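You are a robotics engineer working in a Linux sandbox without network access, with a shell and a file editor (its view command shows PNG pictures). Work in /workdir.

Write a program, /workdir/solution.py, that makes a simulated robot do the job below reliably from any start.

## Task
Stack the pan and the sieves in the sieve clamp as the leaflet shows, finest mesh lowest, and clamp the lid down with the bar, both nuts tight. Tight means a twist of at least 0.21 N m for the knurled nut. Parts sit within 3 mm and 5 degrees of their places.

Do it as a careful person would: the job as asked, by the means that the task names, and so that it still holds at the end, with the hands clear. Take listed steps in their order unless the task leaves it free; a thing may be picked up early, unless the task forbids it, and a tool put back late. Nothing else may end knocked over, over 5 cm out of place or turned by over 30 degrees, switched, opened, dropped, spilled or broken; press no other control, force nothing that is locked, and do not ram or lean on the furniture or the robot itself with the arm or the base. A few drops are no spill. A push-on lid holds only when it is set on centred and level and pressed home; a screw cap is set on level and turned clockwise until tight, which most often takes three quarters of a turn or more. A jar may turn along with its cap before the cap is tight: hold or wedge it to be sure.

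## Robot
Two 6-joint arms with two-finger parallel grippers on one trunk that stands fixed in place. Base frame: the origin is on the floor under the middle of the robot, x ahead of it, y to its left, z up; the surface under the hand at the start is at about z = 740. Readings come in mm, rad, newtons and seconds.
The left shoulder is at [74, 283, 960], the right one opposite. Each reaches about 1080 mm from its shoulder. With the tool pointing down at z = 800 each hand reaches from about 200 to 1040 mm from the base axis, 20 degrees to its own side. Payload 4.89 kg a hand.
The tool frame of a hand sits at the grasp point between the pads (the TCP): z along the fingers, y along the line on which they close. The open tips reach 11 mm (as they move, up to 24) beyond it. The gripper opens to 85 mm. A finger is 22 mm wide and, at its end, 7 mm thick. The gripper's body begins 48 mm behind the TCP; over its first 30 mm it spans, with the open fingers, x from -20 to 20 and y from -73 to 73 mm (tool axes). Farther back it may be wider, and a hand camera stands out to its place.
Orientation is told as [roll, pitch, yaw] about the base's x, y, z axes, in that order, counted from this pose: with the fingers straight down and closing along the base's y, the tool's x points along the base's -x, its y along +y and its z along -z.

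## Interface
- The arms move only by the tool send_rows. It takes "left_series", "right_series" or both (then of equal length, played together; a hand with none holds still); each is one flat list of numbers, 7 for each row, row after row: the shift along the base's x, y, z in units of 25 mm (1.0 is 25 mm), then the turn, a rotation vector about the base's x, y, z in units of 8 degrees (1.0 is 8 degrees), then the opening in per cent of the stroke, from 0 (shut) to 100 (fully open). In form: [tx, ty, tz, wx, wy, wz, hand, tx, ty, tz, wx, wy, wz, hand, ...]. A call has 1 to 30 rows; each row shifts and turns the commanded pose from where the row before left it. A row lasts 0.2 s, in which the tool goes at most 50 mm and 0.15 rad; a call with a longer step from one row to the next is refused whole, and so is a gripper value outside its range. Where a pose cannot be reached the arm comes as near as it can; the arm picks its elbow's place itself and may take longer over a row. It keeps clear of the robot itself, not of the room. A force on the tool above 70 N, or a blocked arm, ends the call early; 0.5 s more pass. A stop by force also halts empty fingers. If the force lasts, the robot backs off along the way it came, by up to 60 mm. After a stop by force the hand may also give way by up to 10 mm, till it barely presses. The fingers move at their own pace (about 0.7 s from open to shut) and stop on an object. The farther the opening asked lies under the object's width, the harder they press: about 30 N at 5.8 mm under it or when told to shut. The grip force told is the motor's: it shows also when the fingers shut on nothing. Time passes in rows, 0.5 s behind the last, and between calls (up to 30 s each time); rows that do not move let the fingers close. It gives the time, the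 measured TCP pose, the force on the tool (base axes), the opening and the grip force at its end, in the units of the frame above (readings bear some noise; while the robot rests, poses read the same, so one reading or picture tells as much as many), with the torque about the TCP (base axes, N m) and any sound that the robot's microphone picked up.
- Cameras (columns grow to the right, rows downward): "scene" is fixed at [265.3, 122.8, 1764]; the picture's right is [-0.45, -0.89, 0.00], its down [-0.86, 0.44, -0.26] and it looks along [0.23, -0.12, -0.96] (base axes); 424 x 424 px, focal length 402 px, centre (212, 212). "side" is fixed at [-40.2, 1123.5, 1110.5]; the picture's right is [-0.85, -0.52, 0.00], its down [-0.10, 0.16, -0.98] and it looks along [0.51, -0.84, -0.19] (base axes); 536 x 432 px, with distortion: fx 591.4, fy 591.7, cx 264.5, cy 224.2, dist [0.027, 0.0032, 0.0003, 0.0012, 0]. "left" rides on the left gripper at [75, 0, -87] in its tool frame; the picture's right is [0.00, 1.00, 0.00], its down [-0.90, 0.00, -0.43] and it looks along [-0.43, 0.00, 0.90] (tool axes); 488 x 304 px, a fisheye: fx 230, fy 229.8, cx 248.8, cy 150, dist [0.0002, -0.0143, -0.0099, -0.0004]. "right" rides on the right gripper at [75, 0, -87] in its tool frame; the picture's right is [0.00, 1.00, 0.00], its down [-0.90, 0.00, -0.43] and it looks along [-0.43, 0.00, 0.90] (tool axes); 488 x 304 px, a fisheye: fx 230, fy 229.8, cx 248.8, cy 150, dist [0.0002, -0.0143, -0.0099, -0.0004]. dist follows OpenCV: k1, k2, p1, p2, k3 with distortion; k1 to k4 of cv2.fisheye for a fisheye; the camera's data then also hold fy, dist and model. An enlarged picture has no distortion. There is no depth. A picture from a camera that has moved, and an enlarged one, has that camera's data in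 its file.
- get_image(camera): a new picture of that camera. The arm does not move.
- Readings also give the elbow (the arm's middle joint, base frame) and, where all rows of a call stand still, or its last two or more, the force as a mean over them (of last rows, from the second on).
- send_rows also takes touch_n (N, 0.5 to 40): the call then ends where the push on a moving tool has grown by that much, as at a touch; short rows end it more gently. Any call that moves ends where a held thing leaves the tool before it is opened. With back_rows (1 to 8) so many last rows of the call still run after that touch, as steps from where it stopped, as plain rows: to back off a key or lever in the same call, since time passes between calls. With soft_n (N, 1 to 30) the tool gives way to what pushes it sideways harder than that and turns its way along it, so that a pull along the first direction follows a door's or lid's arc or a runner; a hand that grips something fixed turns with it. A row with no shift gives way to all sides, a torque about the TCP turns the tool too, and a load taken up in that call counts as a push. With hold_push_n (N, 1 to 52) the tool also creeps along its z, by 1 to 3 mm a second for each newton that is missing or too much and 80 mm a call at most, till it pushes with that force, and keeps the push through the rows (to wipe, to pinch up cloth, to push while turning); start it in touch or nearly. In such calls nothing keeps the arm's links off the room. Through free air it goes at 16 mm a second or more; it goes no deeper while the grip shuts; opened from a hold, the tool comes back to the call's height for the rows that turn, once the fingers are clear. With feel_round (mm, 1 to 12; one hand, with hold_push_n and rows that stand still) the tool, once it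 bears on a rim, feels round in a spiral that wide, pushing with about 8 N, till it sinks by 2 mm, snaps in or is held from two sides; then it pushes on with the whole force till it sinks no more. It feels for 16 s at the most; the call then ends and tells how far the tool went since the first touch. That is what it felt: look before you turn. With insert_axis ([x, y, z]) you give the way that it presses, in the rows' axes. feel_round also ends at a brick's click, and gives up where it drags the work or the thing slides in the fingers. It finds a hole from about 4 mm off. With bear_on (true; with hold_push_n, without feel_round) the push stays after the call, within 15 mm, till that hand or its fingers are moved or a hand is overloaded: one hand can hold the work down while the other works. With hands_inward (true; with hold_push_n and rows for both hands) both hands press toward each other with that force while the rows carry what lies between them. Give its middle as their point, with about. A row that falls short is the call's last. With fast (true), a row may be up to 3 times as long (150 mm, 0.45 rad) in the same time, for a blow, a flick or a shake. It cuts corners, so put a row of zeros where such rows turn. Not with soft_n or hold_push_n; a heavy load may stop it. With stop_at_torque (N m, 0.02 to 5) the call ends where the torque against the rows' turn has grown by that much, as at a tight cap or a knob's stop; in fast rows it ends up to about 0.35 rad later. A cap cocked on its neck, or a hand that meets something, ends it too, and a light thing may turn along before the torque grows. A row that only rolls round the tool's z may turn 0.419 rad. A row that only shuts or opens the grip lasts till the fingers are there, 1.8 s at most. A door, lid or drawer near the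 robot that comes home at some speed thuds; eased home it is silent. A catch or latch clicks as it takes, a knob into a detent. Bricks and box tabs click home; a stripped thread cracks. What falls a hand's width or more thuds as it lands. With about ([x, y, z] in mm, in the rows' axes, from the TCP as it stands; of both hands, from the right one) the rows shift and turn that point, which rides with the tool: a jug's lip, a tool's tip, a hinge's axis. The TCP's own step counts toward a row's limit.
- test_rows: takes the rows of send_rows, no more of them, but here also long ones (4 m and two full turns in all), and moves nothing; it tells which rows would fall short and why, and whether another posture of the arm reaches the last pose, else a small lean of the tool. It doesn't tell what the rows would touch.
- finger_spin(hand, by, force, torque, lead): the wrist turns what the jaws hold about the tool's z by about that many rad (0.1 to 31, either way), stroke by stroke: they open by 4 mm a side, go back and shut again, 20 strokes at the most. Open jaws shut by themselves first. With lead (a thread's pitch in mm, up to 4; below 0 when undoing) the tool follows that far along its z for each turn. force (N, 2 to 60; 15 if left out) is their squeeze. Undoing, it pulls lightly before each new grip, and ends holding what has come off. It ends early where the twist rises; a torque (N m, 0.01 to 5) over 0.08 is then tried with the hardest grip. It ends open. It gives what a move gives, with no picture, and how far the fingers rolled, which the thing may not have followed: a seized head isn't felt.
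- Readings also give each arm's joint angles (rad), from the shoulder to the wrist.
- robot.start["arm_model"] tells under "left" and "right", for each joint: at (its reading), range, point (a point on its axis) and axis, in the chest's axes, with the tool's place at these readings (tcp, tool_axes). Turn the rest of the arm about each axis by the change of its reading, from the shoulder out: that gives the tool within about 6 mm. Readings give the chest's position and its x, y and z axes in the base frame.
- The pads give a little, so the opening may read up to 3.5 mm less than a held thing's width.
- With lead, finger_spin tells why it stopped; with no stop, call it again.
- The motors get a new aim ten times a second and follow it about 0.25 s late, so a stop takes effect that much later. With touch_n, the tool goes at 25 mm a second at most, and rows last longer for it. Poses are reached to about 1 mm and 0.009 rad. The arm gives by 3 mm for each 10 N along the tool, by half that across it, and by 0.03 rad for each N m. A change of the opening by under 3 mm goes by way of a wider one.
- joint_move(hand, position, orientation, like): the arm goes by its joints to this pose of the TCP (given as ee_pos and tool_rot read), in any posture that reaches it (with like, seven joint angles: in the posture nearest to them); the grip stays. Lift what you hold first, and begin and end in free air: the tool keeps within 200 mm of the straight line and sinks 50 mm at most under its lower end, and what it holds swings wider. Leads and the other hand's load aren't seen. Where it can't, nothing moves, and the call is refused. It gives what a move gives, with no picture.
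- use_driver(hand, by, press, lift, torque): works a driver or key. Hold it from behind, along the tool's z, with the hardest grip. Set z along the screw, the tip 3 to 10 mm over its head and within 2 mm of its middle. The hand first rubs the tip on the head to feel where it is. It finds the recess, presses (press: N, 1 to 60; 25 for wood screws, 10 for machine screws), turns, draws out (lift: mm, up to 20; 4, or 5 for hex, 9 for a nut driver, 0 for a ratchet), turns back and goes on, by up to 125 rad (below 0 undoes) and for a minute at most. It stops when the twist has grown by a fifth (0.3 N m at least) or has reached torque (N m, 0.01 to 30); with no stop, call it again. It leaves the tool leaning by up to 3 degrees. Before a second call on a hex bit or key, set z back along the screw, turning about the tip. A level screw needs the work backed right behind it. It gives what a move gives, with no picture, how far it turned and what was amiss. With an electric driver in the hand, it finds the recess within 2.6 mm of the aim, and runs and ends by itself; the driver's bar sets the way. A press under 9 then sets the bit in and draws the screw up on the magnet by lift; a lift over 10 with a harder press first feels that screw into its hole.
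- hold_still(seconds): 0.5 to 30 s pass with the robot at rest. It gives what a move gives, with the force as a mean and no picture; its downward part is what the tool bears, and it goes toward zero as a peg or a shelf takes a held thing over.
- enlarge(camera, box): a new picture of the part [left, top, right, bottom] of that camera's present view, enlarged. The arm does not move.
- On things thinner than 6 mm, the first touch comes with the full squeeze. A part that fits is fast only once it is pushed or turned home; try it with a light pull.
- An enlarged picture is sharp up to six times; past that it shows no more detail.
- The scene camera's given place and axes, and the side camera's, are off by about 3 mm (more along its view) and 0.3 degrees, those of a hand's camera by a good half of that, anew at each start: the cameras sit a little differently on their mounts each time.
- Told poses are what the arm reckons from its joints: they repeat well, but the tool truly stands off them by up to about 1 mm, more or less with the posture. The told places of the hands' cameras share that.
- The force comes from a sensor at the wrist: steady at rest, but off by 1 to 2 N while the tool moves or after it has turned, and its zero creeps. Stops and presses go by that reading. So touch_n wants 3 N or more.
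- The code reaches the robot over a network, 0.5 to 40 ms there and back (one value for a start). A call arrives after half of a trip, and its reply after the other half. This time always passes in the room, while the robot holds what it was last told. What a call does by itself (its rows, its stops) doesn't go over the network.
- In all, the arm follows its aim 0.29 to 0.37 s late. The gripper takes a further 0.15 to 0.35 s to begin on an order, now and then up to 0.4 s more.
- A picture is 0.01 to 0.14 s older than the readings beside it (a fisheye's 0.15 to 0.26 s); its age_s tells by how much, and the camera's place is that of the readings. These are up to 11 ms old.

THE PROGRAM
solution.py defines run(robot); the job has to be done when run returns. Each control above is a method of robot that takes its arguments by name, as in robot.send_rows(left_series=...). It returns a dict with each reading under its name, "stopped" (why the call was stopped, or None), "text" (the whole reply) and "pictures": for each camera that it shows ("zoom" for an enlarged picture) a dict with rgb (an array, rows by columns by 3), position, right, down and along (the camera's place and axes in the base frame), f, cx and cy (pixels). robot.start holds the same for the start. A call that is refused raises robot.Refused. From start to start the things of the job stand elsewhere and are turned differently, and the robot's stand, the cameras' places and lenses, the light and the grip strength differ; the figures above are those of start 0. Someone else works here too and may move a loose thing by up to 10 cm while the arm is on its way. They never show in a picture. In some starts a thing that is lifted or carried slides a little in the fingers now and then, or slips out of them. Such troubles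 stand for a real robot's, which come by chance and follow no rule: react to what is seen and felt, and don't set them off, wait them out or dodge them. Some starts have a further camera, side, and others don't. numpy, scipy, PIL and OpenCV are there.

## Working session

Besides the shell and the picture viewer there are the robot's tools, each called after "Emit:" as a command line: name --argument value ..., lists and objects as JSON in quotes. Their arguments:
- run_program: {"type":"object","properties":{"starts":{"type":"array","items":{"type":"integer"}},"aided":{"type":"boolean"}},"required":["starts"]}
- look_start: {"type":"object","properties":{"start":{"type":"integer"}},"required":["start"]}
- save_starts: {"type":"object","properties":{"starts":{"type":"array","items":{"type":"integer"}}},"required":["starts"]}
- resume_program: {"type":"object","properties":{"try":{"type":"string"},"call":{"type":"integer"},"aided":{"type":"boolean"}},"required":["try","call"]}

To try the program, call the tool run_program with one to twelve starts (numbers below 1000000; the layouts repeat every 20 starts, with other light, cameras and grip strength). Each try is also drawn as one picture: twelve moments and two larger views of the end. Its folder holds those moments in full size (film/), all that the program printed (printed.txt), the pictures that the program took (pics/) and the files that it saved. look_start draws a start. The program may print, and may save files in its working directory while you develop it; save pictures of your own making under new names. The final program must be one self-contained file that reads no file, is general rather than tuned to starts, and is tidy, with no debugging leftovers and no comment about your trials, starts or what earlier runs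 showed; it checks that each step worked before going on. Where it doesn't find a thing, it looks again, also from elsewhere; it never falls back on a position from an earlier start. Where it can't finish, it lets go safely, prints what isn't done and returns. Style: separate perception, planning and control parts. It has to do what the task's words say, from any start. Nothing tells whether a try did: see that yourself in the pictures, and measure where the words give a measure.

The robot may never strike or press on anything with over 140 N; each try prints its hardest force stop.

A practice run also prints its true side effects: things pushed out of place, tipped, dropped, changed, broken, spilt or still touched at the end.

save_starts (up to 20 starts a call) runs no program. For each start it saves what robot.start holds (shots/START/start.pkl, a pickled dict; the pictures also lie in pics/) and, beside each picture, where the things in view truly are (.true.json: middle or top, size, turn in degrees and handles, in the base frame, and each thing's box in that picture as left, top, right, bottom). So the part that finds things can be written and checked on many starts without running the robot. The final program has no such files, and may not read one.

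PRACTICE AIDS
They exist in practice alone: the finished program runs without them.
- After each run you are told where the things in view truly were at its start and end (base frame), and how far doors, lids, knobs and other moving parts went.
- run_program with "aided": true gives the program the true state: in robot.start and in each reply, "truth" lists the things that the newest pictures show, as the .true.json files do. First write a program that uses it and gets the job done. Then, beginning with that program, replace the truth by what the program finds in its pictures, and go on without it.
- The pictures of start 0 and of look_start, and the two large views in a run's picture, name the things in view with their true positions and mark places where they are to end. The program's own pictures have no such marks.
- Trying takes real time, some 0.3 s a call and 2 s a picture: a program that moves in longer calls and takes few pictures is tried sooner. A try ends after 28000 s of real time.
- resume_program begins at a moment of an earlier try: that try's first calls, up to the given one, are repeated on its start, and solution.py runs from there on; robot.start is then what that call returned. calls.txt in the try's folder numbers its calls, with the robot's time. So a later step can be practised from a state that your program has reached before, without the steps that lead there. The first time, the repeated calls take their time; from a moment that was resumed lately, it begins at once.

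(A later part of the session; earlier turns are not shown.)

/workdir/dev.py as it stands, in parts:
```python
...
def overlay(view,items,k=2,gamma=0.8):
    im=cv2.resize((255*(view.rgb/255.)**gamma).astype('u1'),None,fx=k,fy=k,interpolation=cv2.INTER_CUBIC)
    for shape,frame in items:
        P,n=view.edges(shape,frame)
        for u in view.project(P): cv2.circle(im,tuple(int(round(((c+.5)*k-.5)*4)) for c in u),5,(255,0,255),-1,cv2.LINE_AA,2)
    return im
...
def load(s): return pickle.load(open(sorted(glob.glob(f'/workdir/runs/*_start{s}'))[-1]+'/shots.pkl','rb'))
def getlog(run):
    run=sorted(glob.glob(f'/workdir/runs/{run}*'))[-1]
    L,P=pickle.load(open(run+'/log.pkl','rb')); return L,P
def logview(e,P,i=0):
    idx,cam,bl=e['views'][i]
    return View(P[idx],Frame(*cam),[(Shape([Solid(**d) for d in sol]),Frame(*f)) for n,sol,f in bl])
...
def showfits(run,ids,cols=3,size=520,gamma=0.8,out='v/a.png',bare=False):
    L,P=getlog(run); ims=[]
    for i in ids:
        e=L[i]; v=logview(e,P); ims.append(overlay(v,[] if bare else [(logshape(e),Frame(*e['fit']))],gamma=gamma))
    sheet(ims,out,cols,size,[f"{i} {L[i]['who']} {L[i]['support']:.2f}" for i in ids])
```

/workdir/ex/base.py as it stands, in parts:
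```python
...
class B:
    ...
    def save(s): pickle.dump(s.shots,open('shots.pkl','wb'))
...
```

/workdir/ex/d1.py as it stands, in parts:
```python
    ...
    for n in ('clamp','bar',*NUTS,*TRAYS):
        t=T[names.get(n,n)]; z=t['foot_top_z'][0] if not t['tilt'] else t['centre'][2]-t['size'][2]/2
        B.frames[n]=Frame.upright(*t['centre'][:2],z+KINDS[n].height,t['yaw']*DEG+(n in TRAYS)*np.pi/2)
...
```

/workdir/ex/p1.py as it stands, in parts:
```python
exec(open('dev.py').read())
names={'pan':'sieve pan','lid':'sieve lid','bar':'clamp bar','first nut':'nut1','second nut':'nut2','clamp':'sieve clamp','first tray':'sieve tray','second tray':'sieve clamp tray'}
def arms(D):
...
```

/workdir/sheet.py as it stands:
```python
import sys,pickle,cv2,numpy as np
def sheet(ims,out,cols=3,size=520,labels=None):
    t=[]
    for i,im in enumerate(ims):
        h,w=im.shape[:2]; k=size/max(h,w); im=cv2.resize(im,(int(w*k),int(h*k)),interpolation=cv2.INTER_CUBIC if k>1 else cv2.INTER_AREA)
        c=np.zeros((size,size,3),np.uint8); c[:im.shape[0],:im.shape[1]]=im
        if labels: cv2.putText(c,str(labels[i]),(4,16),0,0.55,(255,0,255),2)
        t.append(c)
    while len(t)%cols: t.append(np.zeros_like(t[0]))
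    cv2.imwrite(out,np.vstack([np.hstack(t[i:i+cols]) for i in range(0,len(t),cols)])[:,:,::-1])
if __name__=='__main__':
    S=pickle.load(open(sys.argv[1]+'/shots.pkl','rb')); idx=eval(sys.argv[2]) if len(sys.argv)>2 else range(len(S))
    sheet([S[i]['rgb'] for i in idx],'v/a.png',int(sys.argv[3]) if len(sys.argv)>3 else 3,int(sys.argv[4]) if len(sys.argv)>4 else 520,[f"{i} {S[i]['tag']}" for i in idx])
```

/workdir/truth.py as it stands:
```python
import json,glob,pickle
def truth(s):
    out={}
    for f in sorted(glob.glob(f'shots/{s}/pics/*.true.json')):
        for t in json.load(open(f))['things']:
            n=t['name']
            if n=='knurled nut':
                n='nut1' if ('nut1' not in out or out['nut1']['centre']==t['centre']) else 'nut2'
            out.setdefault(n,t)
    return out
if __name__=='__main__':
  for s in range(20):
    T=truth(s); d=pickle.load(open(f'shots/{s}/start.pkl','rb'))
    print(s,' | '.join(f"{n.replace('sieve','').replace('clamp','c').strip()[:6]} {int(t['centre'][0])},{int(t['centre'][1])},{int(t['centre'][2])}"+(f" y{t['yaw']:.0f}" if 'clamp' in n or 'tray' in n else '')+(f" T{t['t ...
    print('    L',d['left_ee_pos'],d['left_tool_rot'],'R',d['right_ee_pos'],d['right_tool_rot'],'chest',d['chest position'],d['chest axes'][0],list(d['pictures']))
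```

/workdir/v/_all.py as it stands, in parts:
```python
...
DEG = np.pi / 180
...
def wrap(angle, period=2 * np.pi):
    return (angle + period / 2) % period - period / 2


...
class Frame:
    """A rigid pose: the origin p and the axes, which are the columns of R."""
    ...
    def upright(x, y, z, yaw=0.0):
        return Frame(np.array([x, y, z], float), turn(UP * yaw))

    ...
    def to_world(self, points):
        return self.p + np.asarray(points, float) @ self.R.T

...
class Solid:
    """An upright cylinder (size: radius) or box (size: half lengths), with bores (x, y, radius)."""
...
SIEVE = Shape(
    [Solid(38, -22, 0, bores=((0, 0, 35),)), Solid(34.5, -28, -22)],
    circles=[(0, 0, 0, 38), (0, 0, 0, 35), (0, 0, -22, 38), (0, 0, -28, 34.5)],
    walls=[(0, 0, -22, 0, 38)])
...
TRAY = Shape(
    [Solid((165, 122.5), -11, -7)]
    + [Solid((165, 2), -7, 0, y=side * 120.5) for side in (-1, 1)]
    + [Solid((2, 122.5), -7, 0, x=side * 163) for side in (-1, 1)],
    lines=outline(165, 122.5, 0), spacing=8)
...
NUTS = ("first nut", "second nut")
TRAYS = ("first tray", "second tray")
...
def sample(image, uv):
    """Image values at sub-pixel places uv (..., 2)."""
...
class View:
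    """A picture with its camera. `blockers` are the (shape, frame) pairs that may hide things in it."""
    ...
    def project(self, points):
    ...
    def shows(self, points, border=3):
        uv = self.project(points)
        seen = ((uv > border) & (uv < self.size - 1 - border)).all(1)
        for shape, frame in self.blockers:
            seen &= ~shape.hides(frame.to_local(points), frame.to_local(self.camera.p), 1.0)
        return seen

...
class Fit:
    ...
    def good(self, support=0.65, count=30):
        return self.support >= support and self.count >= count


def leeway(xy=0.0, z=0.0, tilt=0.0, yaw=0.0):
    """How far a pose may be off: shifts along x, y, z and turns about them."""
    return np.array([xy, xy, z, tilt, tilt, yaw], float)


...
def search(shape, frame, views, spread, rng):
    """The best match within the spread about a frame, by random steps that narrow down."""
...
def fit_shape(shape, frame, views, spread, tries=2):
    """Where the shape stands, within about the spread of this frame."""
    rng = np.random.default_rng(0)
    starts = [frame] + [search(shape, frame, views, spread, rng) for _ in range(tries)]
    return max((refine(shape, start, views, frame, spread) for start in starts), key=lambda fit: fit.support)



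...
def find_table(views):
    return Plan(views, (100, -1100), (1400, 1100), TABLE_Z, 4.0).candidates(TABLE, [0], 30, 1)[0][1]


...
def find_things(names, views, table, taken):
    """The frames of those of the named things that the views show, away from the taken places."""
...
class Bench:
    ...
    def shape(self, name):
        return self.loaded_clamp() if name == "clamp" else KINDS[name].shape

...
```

View /workdir/v/a.png

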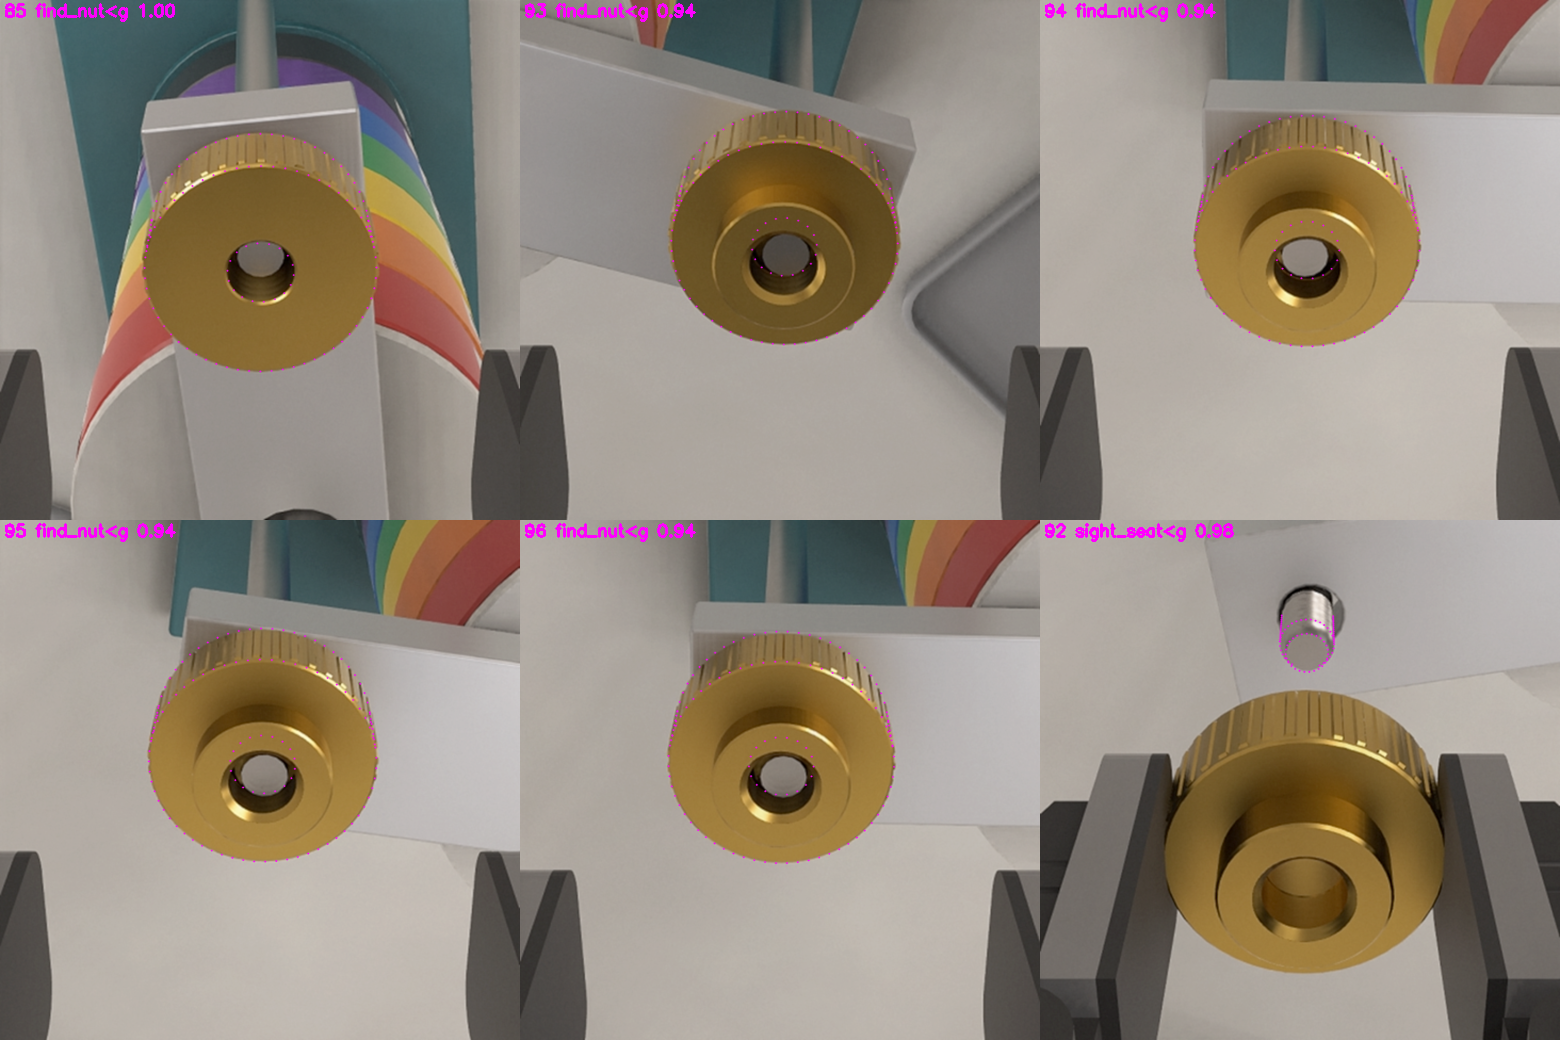

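```bash
cd /workdir && python3 truth.py | grep -v "^    L" | python3 -c "
import sys,re
for l in sys.stdin:
    p=l.strip().split(' | '); print(p[0].split()[0], [x for x in p if re.search(r' T(\d+)',x) and int(re.search(r' T(\d+)',x)[1])>3 or 'nut' in x])
"; python3 -c "
exec(open('dev.py').read())
L,P=getlog('017_start133')
print([(i,e['who'],e['shape']) for i,e in enumerate(L) if e['shape']=='NUT'][:8])
showfits('017_start133',[86,87,88,78,79,80],bare=True)"; grep -n known runs/017_start133/printed.txt | cut -c1-400
```

```text
0 ['c bar 455,-200,753 y-171 T5', 'nut1 622,-241,752', 'nut2 624,-302,752']
1 ['blue 545,264,756 T4', 'c bar 838,-521,753 y10 T14', 'nut1 841,-365,752', 'nut2 921,-453,751 T17']
2 ['nut1 679,-336,752', 'nut2 870,-407,752']
3 ['c bar 561,-380,755 y-1 T4', 'nut1 544,-146,750 T16', 'nut2 653,-120,748']
4 ['c bar 817,-275,755 y-42 T9', 'nut1 561,-286,752', 'nut2 635,-30,748']
5 ['c bar 912,-404,756 y-160 T8', 'nut1 678,-352,752', 'nut2 683,-408,752']
6 ['nut1 811,-363,750 T17', 'nut2 871,-284,751 T16']
7 ['nut1 571,-411,752', 'nut2 908,-342,748']
8 ['purple 782,69,756 T4', 'c bar 587,-354,757 y-74 T11', 'nut1 679,-187,748', 'nut2 817,-418,752']
9 ['c bar 533,-292,757 y-24 T5', 'nut1 734,-396,748', 'nut2 816,-44,748']
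10 ['nut1 417,-304,748', 'nut2 828,-202,752']
11 ['c bar 566,-336,757 y-79 T13', 'nut1 526,-147,750 T17', 'nut2 754,-358,752']
12 ['nut1 536,-303,752', 'nut2 561,-436,752']
13 ['yellow 613,422,756 T4', 'nut1 671,-437,752', 'nut2 626,-388,752']
14 ['nut1 638,-384,752', 'nut2 645,-440,753 T3']
15 ['nut1 512,-475,750 T14', 'nut2 625,-528,752']
16 ['orange 891,166,756 T4', 'c bar 454,-386,753 y-38 T6', 'nut1 794,-241,748', 'nut2 695,-510,752']
17 ['yellow 727,71,756 T4', 'nut1 792,-245,752', 'nut2 367,-259,748']
18 ['nut1 653,-350,752', 'nut2 956,-331,748']
19 ['nut1 458,-223,748', 'nut2 625,-172,748']
[(78, 'refit<inspect', 'NUT'), (79, 'refit<hover', 'NUT'), (80, 'measure_hold<g', 'NUT'), (83, 'measure_hold<g', 'NUT'), (85, 'find_nut<g', 'NUT'), (86, 'refit<inspect', 'NUT'), (87, 'refit<hover', 'NUT'), (88, 'measure_hold<g', 'NUT')]
10:  known {'clamp': [561.0, -60.0], 'pan': [765.0, -259.0], 'purple ': [770.0, 31.0], 'blue si': [586.0, 316.0], 'green s': [785.0, -421.0], 'yellow ': [614.0, 418.0], 'orange ': [460.0, 141.0], 'red sie': [779.0, -96.0], 'lid': [695.0, 311.0], 'bar': [690.0, -341.0], 'first n': [677.0, -444.0], 'second ': [707.0, -337.0], 'first t': [697.0, 247.0]} missing []
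54:  known {'clamp': [562.0, -60.0], 'purple ': [822.0, 37.0], 'blue si': [586.0, 316.0], 'green s': [785.0, -421.0], 'yellow ': [614.0, 418.0], 'orange ': [460.0, 141.0], 'red sie': [779.0, -96.0], 'lid': [695.0, 311.0], 'bar': [690.0, -341.0], 'first n': [677.0, -444.0], 'second ': [707.0, -332.0], 'first t': [697.0, 247.0]} missing []
```

View /workdir/v/a.png

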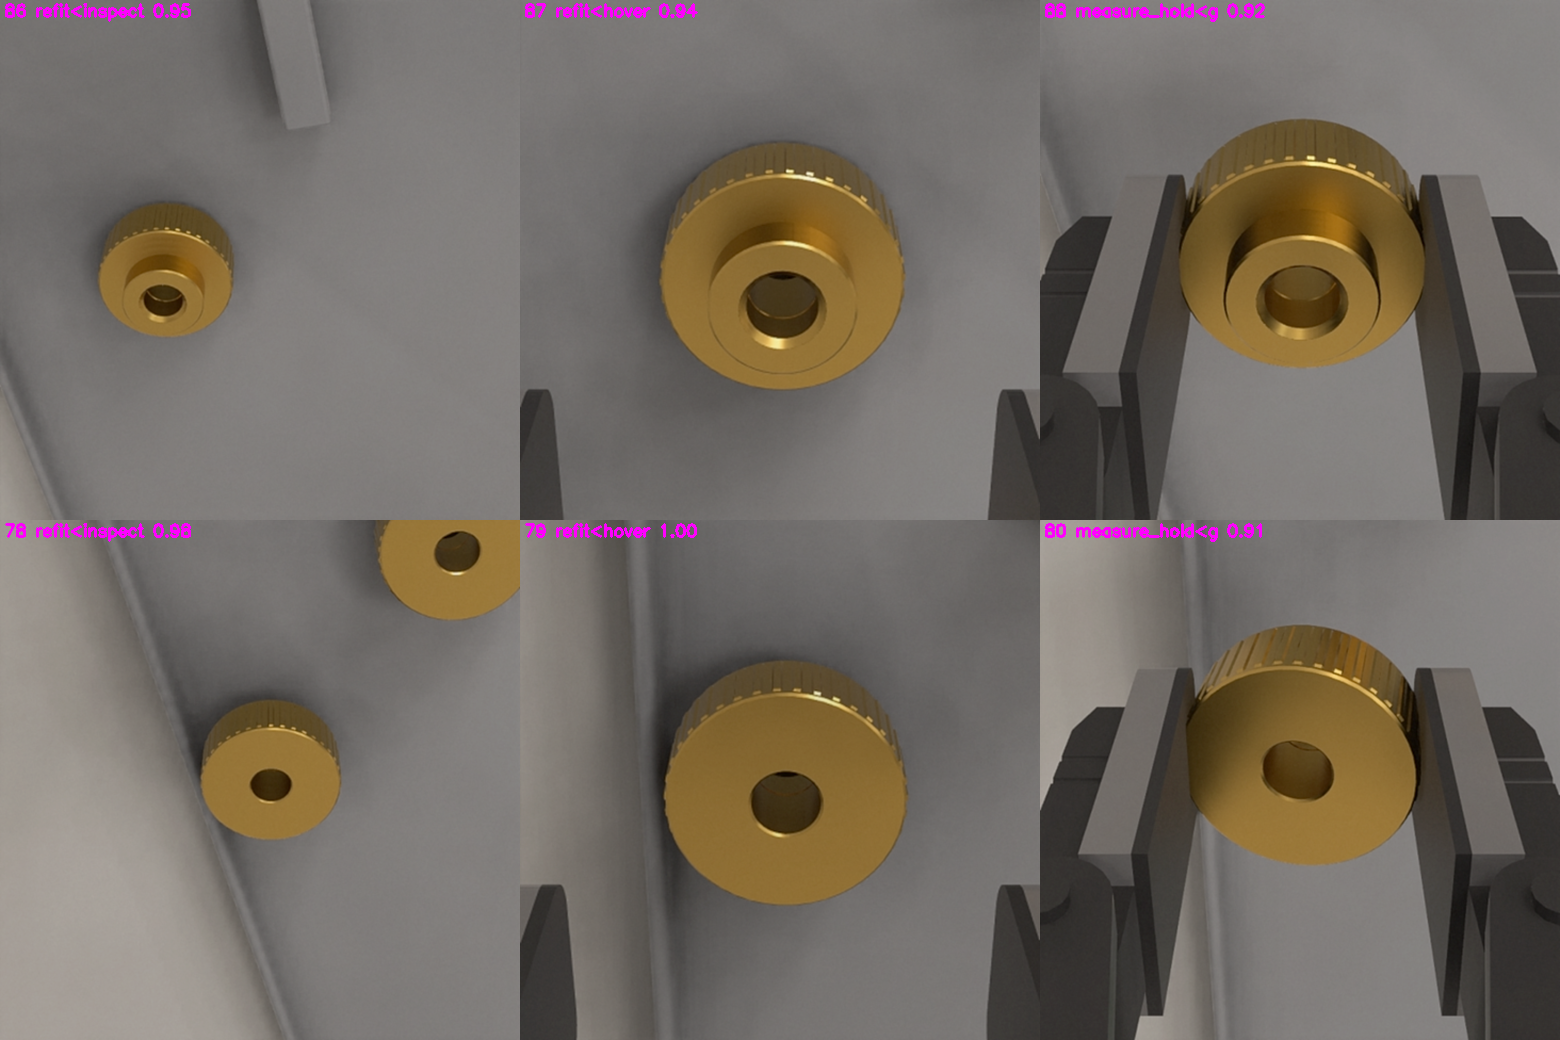

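```bash
cd /workdir && sed -n 288,317p runs/017_start133/printed.txt | cut -c1-190; ls runs/017_start133/film; python3 -c "
exec(open('dev.py').read())
L,P=getlog('017_start133')
import json
ims=[]
for i in (78,79,80,81,84,86):
    v=logview(L[i],P); ims.append(overlay(v,[]))
sheet(ims,'v/a.png',3,420,list(map(str,(78,79,80,81,84,86))))
"
```

```text
install first nut real 577
pick first nut real 577
    go 3 r [ 603.5 -420.3  858.6] yaw -14 tilt 0.3 F[-0.5, 0.5, 1.3] w 39.6 t 397.7   err [-0.  -0.1 -0.4]
    open 85.0 r [ 603.5 -420.3  858.7] yaw -14 tilt 0.3 F[-0.7, 0.3, 1.4] w 85.2 t 399.3  
  fit#78 refit<inspect NUT p[ 671.1 -436.7  760.4] d[-0.2  0.8  1.4] tilt 0.2 yaw 0.0 sup 0.98/126 0.2s
    open 42 r [ 603.5 -420.3  858.7] yaw -14 tilt 0.3 F[-0.7, 0.4, 1.0] w 42.4 t 401.8  
    go 3 r [ 671.  -436.6  815.8] yaw 0 tilt 0.3 F[-0.3, 0.4, 1.0] w 42.4 t 404.6   err [-0.1  0.1  0.2]
  fit#79 refit<hover NUT p[ 671.  -436.5  760.8] d[-0.1  0.1  0.4] tilt 0.2 yaw 0.0 sup 1.00/125 0.2s
    go 1 r [ 671.3 -436.7  806.2] yaw 0 tilt 0.2 F[-0.8, 0.2, 1.1] w 42.4 t 406.5   err [ 0.3 -0.2  0.2]
    feel r [ 671.2 -436.6  770.6] yaw 0 tilt 0.2 F[-0.3, 0.1, 0.2] w 42.4 t 409.1  
    open 0 r [ 671.3 -437.1  770.9] yaw 0 tilt 0.2 F[0.1, -0.7, 1.0] w 31.6 t 414.7  
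    go 1 r [ 671.  -436.4  815.3] yaw 0 tilt 0.3 F[0.6, -0.8, 0.4] w 30.0 t 416.9   err [-0.3  0.7 -0.6]
  fit#80 measure_hold<g NUT p[ -0.6  -0.5 -12. ] d[-0.6 -0.5 -1.8] tilt 1.7 yaw 0.0 sup 0.91/90 0.2s
  hold [ -0.6  -0.5 -12. ] tilt 0.0 yaw 0.0
insert right real 605
    go 3 r [ 526.1   -2.2 1010. ] yaw 31 tilt 0.2 F[-0.8, -0.7, 0.3] w 30.0 t 422.2   err [-0.5 -0.5 -0. ]
  fit#81 refit<check_clamp CLAMP+ p[559. -55. 758.] d[0.5 0.5 0. ] tilt 0.0 yaw 121.2 sup 0.95/219 0.4s
  fit#82 check_clamp<insert ROD_TIP p[526.2  -2.2 946. ] d[-0.7 -0.3  0. ] tilt 0.0 yaw 121.2 sup 0.99/85 0.1s
    go 1 r [ 527.2   -2.  1008.7] yaw 31 tilt 0.2 F[-0.8, -0.6, 0.4] w 30.0 t 424.3   err [ 0.7 -0.5  0.4]
  fit#83 measure_hold<g NUT p[ -0.1  -0.3 -12.7] d[ 0.5  0.2 -0.7] tilt 1.4 yaw 0.0 sup 0.90/90 0.2s
  hold [ -0.1  -0.3 -12.7] tilt 0.0 yaw 0.0
  fit#84 sight_seat<g ROD_TIP p[526.4  -2.1 946. ] d[0.2 0.1 0. ] tilt 0.0 yaw 121.2 sup 0.98/85 0.1s
  offset [0.2 0.1 0. ]
    go 2 r [525.9  -1.4 978.9] yaw 32 tilt 0.5 F[0.0, 0.1, 1.1] w 30.0 t 426.8   err [-0.4  0.4 -0.1]
    feel r [526.8  -1.7 967.2] yaw 32 tilt 0.4 F[2.0, -0.9, -1.6] w 28.8 t 428.2  
    press {} r [526.8  -1.7 967.1] yaw 32 tilt 0.4 F[-0.8, -1.5, 6.4] w 28.8 t 429.9   
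    spin (np.float64(35.18583772020574),) (35.186, False) r [525.4  -2.1 960.6] yaw -64 tilt 1.0 F[1.1, -0.6, -2.8] w 44.4 t 578.9  
    go 1 r [ 525.3   -2.9 1005.1] yaw -64 tilt 1.0 F[0.4, -0.7, -3.2] w 44.4 t 581.1   err [ 0.5 -0.3 -0.5]
  fit#85 find_nut<g NUT p[526.1  -3.5 948.4] d[-0.1 -1.3 -5.2] tilt 0.0 yaw 121.2 sup 1.00/125 0.3s
  gap -1.6
00_0s.png
01_42s.png
02_78s.png
03_112s.png
04_160s.png
05_225s.png
06_321s.png
07_494s.png
08_887s.png
09_1079s.png
10_1430s.png
11_1714s.png
```

View /workdir/v/a.png

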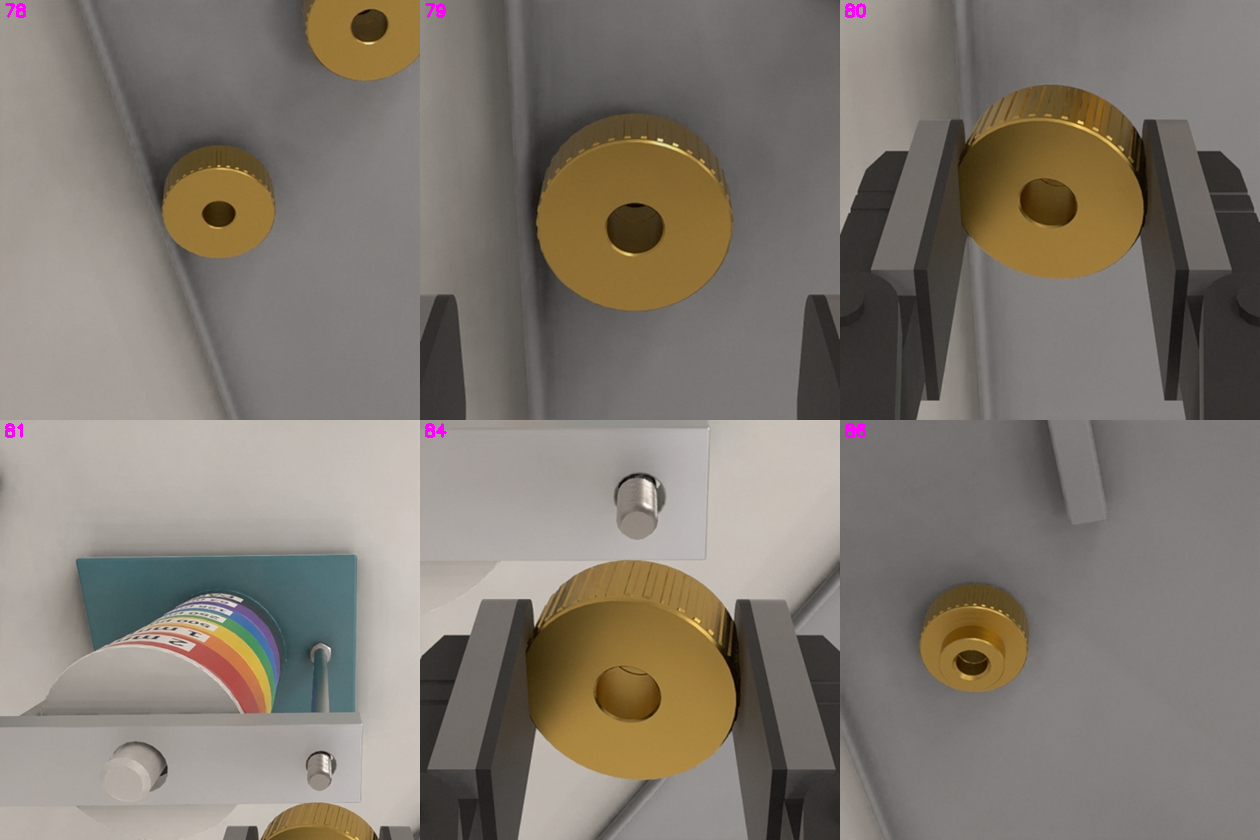

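```bash
cd /workdir && awk '$2>395 && $2<425' runs/017_start133/calls.txt; grep -h "open 0 " runs/017*/printed.txt | wc -l; python3 - <<'E'
import re,glob
for d in sorted(glob.glob('/workdir/runs/017*')):
    T=open(d+'/printed.txt').read().split('\n'); o=[]
    for i,l in enumerate(T):
        if l.startswith('    open 0 ') and T[i-1].startswith('    feel'):
            t=lambda s: float(re.search(r' t ([\d.]+)',s)[1])
            o.append('%.1f(%s)'%(t(l)-t(T[i-1]),re.search(r' w ([\d.]+)',l)[1]))
    print(d[-3:],' '.join(o))
E
python3 - <<'E'
from PIL import Image
a=[Image.open(f'/workdir/runs/017_start133/film/{n}.png') for n in ('06_321s','07_494s')]
print(a[0].size)
w,h=a[0].size
o=Image.new('RGB',(2*w,h)); o.paste(a[0],(0,0)); o.paste(a[1],(w,0)); o.thumbnail((1600,1600)); o.save('/workdir/v/a.png')
E
```

```text
206 397.7 s send_rows
207 399.3 s send_rows
208 399.3 s enlarge
209 401.8 s send_rows
210 404.6 s send_rows
211 404.6 s enlarge
212 406.5 s send_rows
213 409.1 s send_rows
214 414.7 s send_rows
215 416.9 s send_rows
216 416.9 s enlarge
217 422.2 s send_rows
218 422.2 s enlarge
219 424.3 s send_rows
220 424.3 s enlarge
199
121 2.1(76.2) 2.1(76.2) 1.8(76.2) 1.9(76.2) 1.8(76.2) 1.9(76.2) 1.8(76.2) 1.4(15.7) 1.3(30.1) 1.3(30.1) 1.9(29.4) 1.8(29.4) 2.1(28.8)
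122 2.1(76.0) 2.0(76.0) 2.0(76.0) 2.0(76.0) 2.2(76.0) 2.1(76.0) 2.2(75.2) 2.0(76.0) 2.1(75.6) 1.3(15.6) 1.3(30.0) 1.3(29.2) 2.0(29.6)
125 2.0(76.0) 1.9(76.0) 2.0(76.0) 2.2(76.0) 1.9(76.0) 1.9(76.0) 2.0(76.0) 1.5(15.6) 1.3(29.9) 1.5(29.9) 1.3(29.9) 2.2(29.2)
126 1.9(75.9) 2.1(75.9) 1.9(75.9) 1.9(75.9) 2.1(75.9) 2.0(75.9) 1.9(75.9) 1.4(15.7) 1.5(30.0)
127 2.0(76.0) 2.0(76.0) 2.0(76.0) 2.0(76.0) 2.0(76.0) 2.0(75.5) 2.2(76.0) 1.7(16.0) 1.5(30.1) 2.0(29.6) 2.0(29.1)
128 2.2(76.0) 2.2(76.3) 2.2(76.0) 2.0(76.0) 1.9(75.6) 2.2(76.0) 1.9(75.6) 1.2(15.5) 1.2(29.9) 1.3(29.5) 2.2(28.8)
129 1.9(76.0) 2.1(76.0) 2.1(76.0) 1.9(76.0) 1.9(76.0) 2.1(75.6) 1.9(76.0) 1.5(16.0) 1.2(30.0) 2.1(29.6) 2.1(29.6)
130 2.2(75.9) 2.2(75.9) 2.2(75.9) 2.0(75.9) 1.9(75.9) 2.2(75.7) 1.9(75.9) 1.5(15.6) 1.5(29.9) 2.1(28.8) 1.2(29.7) 2.0(29.3)
131 2.0(76.0) 2.2(76.0) 2.2(76.0) 2.0(76.0) 2.2(76.0) 2.1(75.6) 2.0(76.0) 1.5(16.0) 1.3(30.0) 1.2(30.0) 2.0(30.0) 1.5(29.6)
132 2.1(76.0) 1.9(76.0) 2.1(76.0) 2.1(76.0) 2.1(75.6) 2.0(76.0) 2.1(75.6) 1.3(15.6) 1.3(30.0) 1.2(30.0)
133 2.1(76.0) 2.1(76.0) 2.0(76.0) 1.8(76.0) 1.9(76.0) 1.8(76.0) 2.0(75.6) 1.4(16.0) 1.4(30.0) 5.6(31.6) 1.9(30.0)
135 2.2(76.2) 1.9(76.2) 1.9(76.2) 2.1(76.2) 1.9(76.2) 1.9(76.2) 1.9(76.2) 1.5(15.6) 1.2(29.9) 1.9(29.6) 2.0(29.9)
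(640, 400)
```

View /workdir/v/a.png

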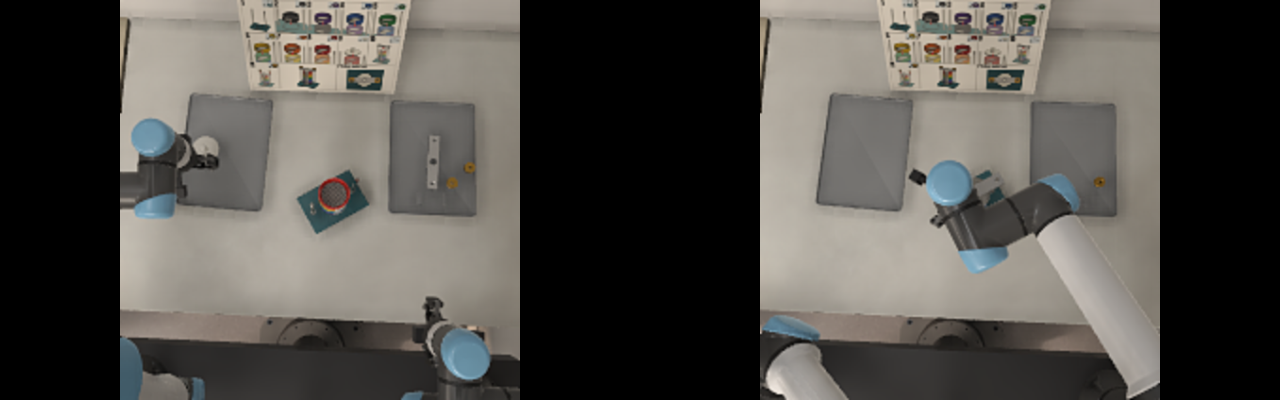

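```bash
cd /workdir && cat > ex/t1.py <<'E'
exec(open('dev.py').read())
import json
from PIL import Image
def survey_offline(run,first=True):
    L,P=getlog(run)
    # scene pictures: whole + 9 tiles
    idx=[i for i,p in enumerate(P) if p['rgb'].shape[:2]==(424,424)]
    return L,P,idx
for s in sys.argv[1:]:
    L,P,idx=survey_offline('017_start'+s)
    table=find_table([View(P[idx[0]])])
    views=[View(P[i]) for i in idx[2:11]]
    T=truth(int(s)%20)
    f=find_things(['clamp'],views,table,[])
    f.update(find_things(list(TRAYS)+list(NUTS),views,table,[]))
    print(s,{n:(fr.p.round(1).tolist(),round(fr.yaw/DEG,1)) for n,fr in f.items()})
    print('  ',{n:(t['centre'],t['yaw'],t['size']) for n,t in T.items() if 'tray' in n or 'nut' in n or n=='sieve clamp'})
E
python3 ex/t1.py 133
```

```text
133 {'clamp': ([561.4, -59.7, 758.0], np.float64(121.7)), 'first tray': ([696.6, 247.4, 751.0], np.float64(177.6)), 'second tray': ([707.0, -337.1, 751.0], np.float64(0.5)), 'first nut': ([676.8, -443.5, 759.0], np.float64(0.0)), 'second nut': ([631.1, -394.5, 759.0], np.float64(0.0))}
   {'sieve clamp': ([558.0, -55.0, 843.0], 121.0, [170.0, 116.0, 206.0]), 'nut1': ([671.0, -437.0, 752.0], 80.0, [30.0, 30.0, 17.0]), 'nut2': ([626.0, -388.0, 752.0], 95.0, [30.0, 30.0, 17.0]), 'sieve clamp tray': ([697.0, -333.0, 746.0], -90.0, [245.0, 330.0, 13.0]), 'sieve tray': ([690.0, 259.0, 745.0], -93.0, [245.0, 330.0, 11.0])}
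```

```bash
cd /workdir
grep -n -B4 "no free way" runs/017_start125/printed.txt | cut -c1-170; grep -n -B4 -m1 "no free way" runs/017_start132/printed.txt | cut -c1-170; python3 - <<'E'
exec(open('/workdir/dev.py').read())
L,P=getlog('017_start133')
idx=[i for i,p in enumerate(P) if p['rgb'].shape[:2]==(424,424)]
T=truth(13)
ims=[]
for i in idx[2:11]:
    v=View(P[i]); c=np.array(T['sieve clamp tray']['centre'],float)
    uv=v.project(c[None])[0]
    if (uv>-60).all() and (uv<480).all(): ims.append(overlay(v,[],gamma=0.8))
sheet(ims[:2],'/workdir/v/a.png',2,800,['a','b'])
E
```

```text
67-    go 1 l [781.8 -70.8 843.1] yaw -59 tilt 0.2 F[0.0, -0.1, -1.0] w 85.2 t 102.7   err [-0.1  0.1 -3.9]
68-  fit#18 check_seated<install SIEVE p[781.4 -70.5 807.9] d[ 0.4  0.6 -0.1] tilt 0.3 yaw 171.1 sup 1.00/196 0.2s
69-install blue sieve real 150
70-pick blue sieve real 150
71:blue sieve: the left arm has no free way
--
116-    go 1 l [780.9 -70.4 866.3] yaw -59 tilt 0.4 F[0.1, 0.1, -0.6] w 85.2 t 173.3   err [ 0.1 -0.2 -4. ]
117-  fit#29 check_seated<install SIEVE p[780.8 -70.5 829.8] d[-0.4  0.3 -0.2] tilt 0.2 yaw 171.1 sup 0.99/196 0.2s
118-install green sieve real 243
119-pick green sieve real 243
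120:green sieve: the left arm has no free way
307-back_off real 805
308-    go 1 l [ 692.4 -169.2 1017.3] yaw 1 tilt 0.4 F[-0.3, 0.0, -0.5] w 40.4 t 421.2   err [-0.1  0.  -0.5]
309-install bar real 807
310-pick bar real 807
311:bar: the left arm has no free way
```

View /workdir/v/a.png

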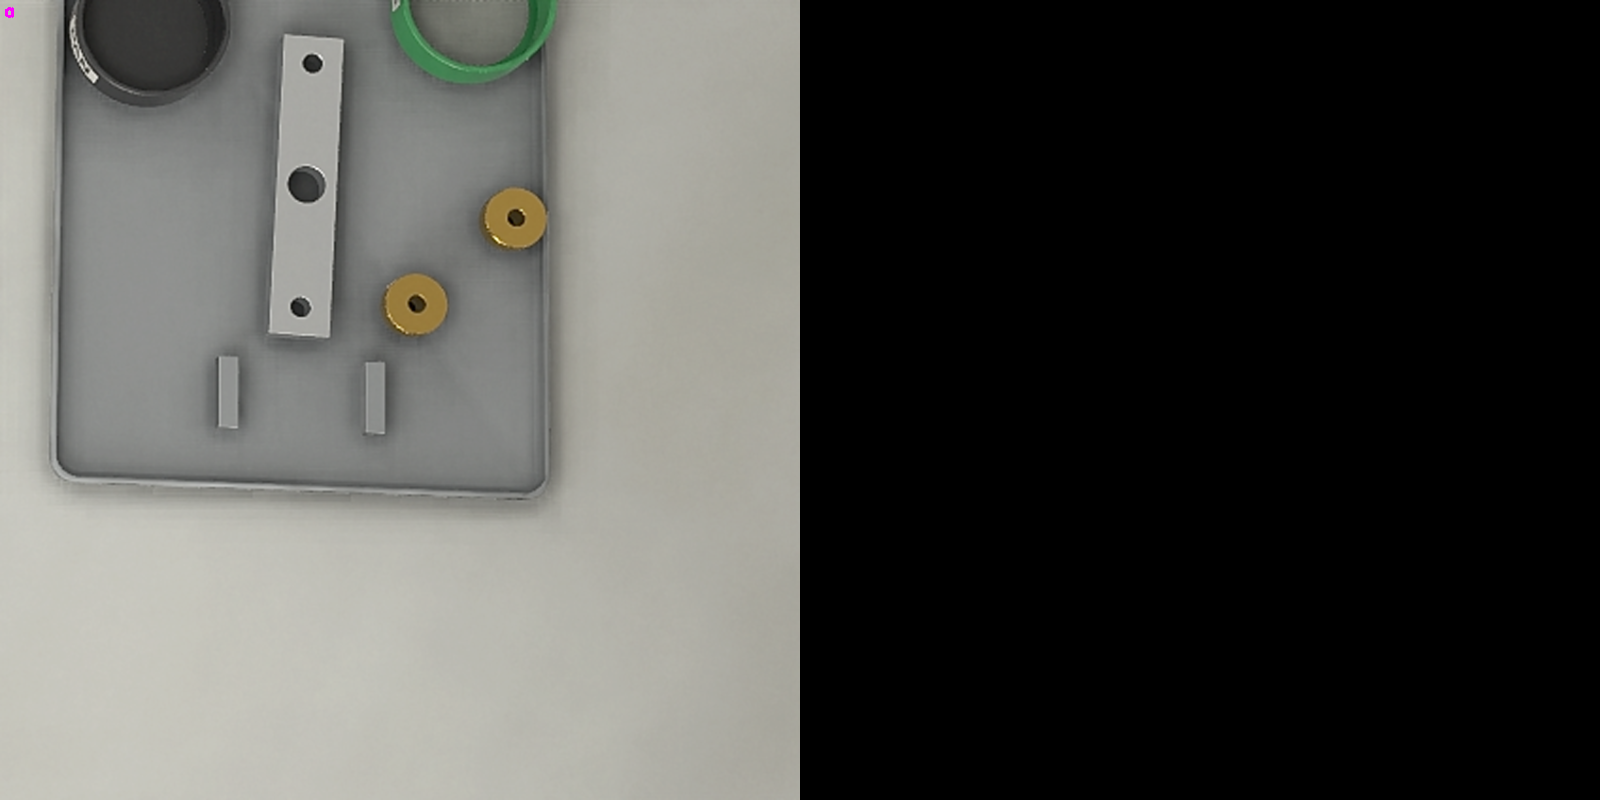

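```bash
cd /workdir && nproc && cat > ex/t2.py <<'E'
exec(open('dev.py').read())
from multiprocessing import Pool
cv2.setNumThreads(1)
def sets():
    out=[]
    for d in sorted(glob.glob('runs/012_start*')+glob.glob('runs/013_start*')):
        out.append((d,0))
    for d in sorted(glob.glob('runs/017_start*')): out.append((d,1))
    return out
def views_of(d,kind):
    if kind==0:
        S=pickle.load(open(d+'/shots.pkl','rb')); P=[s['pictures']['zoom'] if 'pictures' in s else s for s in S[5:14]]
        return [View(p) for p in P]
    L,P=pickle.load(open(d+'/log.pkl','rb')); idx=[i for i,p in enumerate(P) if p['rgb'].shape[:2]==(424,424)]
    return [View(P[i]) for i in idx[2:11]]
if __name__=='__main__':
    S=pickle.load(open(sets()[0][0]+'/shots.pkl','rb')); print(type(S),type(S[5]), S[5].keys() if isinstance(S[5],dict) else [type(x) for x in S[5]])
E
python3 ex/t2.py
```

```text
2
<class 'list'> <class 'dict'> dict_keys(['position', 'right', 'down', 'along', 'f', 'cx', 'cy', 'age_s', 'rgb', 'tag', 'cam', 'box', 'read'])
```

```bash
cd /workdir && cat > ex/t2.py <<'E'
exec(open('dev.py').read())
from multiprocessing import Pool
cv2.setNumThreads(1)
def sets():
    return [(d,0) for d in sorted(glob.glob('runs/012_start*')+glob.glob('runs/013_start*'))]+[(d,1) for d in sorted(glob.glob('runs/017_start*'))]
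def views_of(d,kind):
    if kind==0: return [View(p) for p in pickle.load(open(d+'/shots.pkl','rb'))[5:14]]
    L,P=pickle.load(open(d+'/log.pkl','rb')); idx=[i for i,p in enumerate(P) if p['rgb'].shape[:2]==(424,424)]
    return [View(P[i]) for i in idx[2:11]]
def straight(hx,hy,z,c=12):
    return [((-hx+c,s*hy,z),(hx-c,s*hy,z)) for s in (-1,1)]+[((s*hx,-hy+c,z),(s*hx,hy-c,z)) for s in (-1,1)]
V={'old':TRAY,
   'in+bot':replace(TRAY,lines=straight(165,122.5,0)+straight(161.5,119,0)+straight(165,122.5,-11),solids=[Solid((165,122.5),-11,-7)]+[Solid((165,1.75),-7,0,y=s*120.75) for s in(-1,1)]+[Solid((1.75,122.5),-7,0,x=s*163.25) for s in(-1,1)]),
   'in':replace(TRAY,lines=straight(165,122.5,0)+straight(161.5,119,0)),
   'bot':replace(TRAY,lines=straight(165,122.5,0)+straight(165,122.5,-11))}
def one(a):
    d,k=a; views=views_of(d,k); s=int(d.split('start')[1]); T=truth(s%20); out={}
    table=Frame.upright(np.mean([T[n]['centre'][0] for n in T if 'tray' in n])-30,np.mean([T[n]['centre'][1] for n in T if 'tray' in n]),740)
    errs=[]
    for n,t in T.items():
        if n.endswith(' sieve') or n=='sieve pan':
            if t['tilt']<2:
                f0=Frame.upright(t['centre'][0],t['centre'][1],t['foot_top_z'][1]); f=fit_shape(SIEVE,f0,views,leeway(xy=18),1)
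                if f.good(0.6): errs.append((f0.p,f.frame.p-f0.p))
    A=np.array([[1,*(p[:2]-[700,0])/1000] for p,e in errs]); E=np.array([e[:2] for p,e in errs])
    M=np.linalg.solve(A.T@A+np.diag([0,1e-3,1e-3]),A.T@E)
    found=find_things(list(TRAYS),views,table,[])
    for n in ('sieve tray','sieve clamp tray'):
        t=T[n]; c=np.array(t['centre'][:2]); c=c+np.array([1,*(c-[700,0])/1000])@M
        near=[f for f in found.values() if np.linalg.norm(f.p[:2]-c)<40]
        if not near: out[n]=None; continue
        out[n]={}
        for name,sh in V.items():
            f=fit_shape(sh,near[0],views,leeway(xy=10,yaw=0.02),2)
            out[n][name]=(*(f.frame.p[:2]-c),wrap(f.frame.yaw-(t['yaw']+90)*DEG,np.pi)/DEG,f.support)
        out[n]['found']=(*(near[0].p[:2]-c),wrap(near[0].yaw-(t['yaw']+90)*DEG,np.pi)/DEG,0)
    return s,out
if __name__=='__main__':
    R=Pool(2).map(one,sets())
    print('missing',[(s,n) for s,o in R for n in o if o[n] is None])
    for name in ['found',*V]:
        a=np.array([o[n][name] for s,o in R for n in o if o[n]]); e=np.hypot(a[:,0],a[:,1])
        print(name,'mean',a.mean(0),'std',a.std(0),'pct',np.percentile(e,[50,80,90,100]))
E
time python3 ex/t2.py
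```

```text
missing []
found mean [ 2.69 -3.56  0.03  0.  ] std [2.09 2.85 0.32 0.  ] pct [ 5.35  6.91  8.04 10.34]
old mean [ 2.79 -3.5   0.04  0.78] std [2.09 2.81 0.32 0.1 ] pct [ 5.38  6.88  8.06 10.32]
in+bot mean [ 2.16 -2.96  0.06  0.77] std [1.41 2.7  0.3  0.09] pct [4.24 6.15 6.74 8.87]
in mean [ 1.91 -3.21  0.03  0.78] std [1.53 2.8  0.3  0.09] pct [ 4.13  6.46  7.33 10.6 ]
bot mean [ 3.52 -3.45  0.06  0.81] std [1.74 2.89 0.33 0.09] pct [ 5.67  7.27  7.88 10.29]
real	2m36.294s
user	4m13.315s
sys	0m7.534s
```

```bash
cd /workdir && cat > ex/t3.py <<'E'
exec(open('ex/t2.py').read().split("if __name__")[0])
# rectified profiles across the tray's four sides, in the true tray frame corrected by the sieve errors
def prof(a):
    d,k=a; views=views_of(d,k); s=int(d.split('start')[1]); T=truth(s%20); errs=[]
    for n,t in T.items():
        if (n.endswith(' sieve') or n=='sieve pan') and t['tilt']<2:
            f0=Frame.upright(t['centre'][0],t['centre'][1],t['foot_top_z'][1]); f=fit_shape(SIEVE,f0,views,leeway(xy=18),1)
            if f.good(0.6): errs.append((f0.p,f.frame.p-f0.p))
    A=np.array([[1,*(p[:2]-[700,0])/1000] for p,e in errs]); E=np.array([e[:2] for p,e in errs])
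    M=np.linalg.solve(A.T@A+np.diag([0,1e-3,1e-3]),A.T@E); ims=[]
    for n in ('sieve tray','sieve clamp tray'):
        t=T[n]; c=np.array(t['centre'][:2]); c=c+np.array([1,*(c-[700,0])/1000])@M
        F=Frame.upright(*c,751,wrap((t['yaw']+90)*DEG,np.pi))
        X,Y=np.meshgrid(np.arange(185,-185,-.75),np.arange(145,-145,-.75),indexing='ij')
        Pw=F.to_world(np.stack([X,Y,0*X],-1)); im=np.zeros((*X.shape,3),'u1')
        for v in views:
            ok=v.shows(Pw.reshape(-1,3)).reshape(X.shape); im[ok]=sample(v.rgb,v.project(Pw))[ok]
        for x in np.arange(-160,161,20):
            for y in (-122.5,122.5): cv2.circle(im,(int((145-y)/.75),int((185-x)/.75)),1,(255,0,255),-1)
        for y in np.arange(-120,121,20):
            for x in (-165,165): cv2.circle(im,(int((145-y)/.75),int((185-x)/.75)),1,(255,0,255),-1)
        ims.append(im)
    return np.hstack(ims)
S=sets()
ims=Pool(2).map(prof,[S[i] for i in (1,6,13,30)])
from PIL import Image
Image.fromarray(np.vstack([np.hstack(ims[:2]),np.hstack(ims[2:])])).save('v/a.png')
E
python3 ex/t3.py
```

```text
(no output)
```

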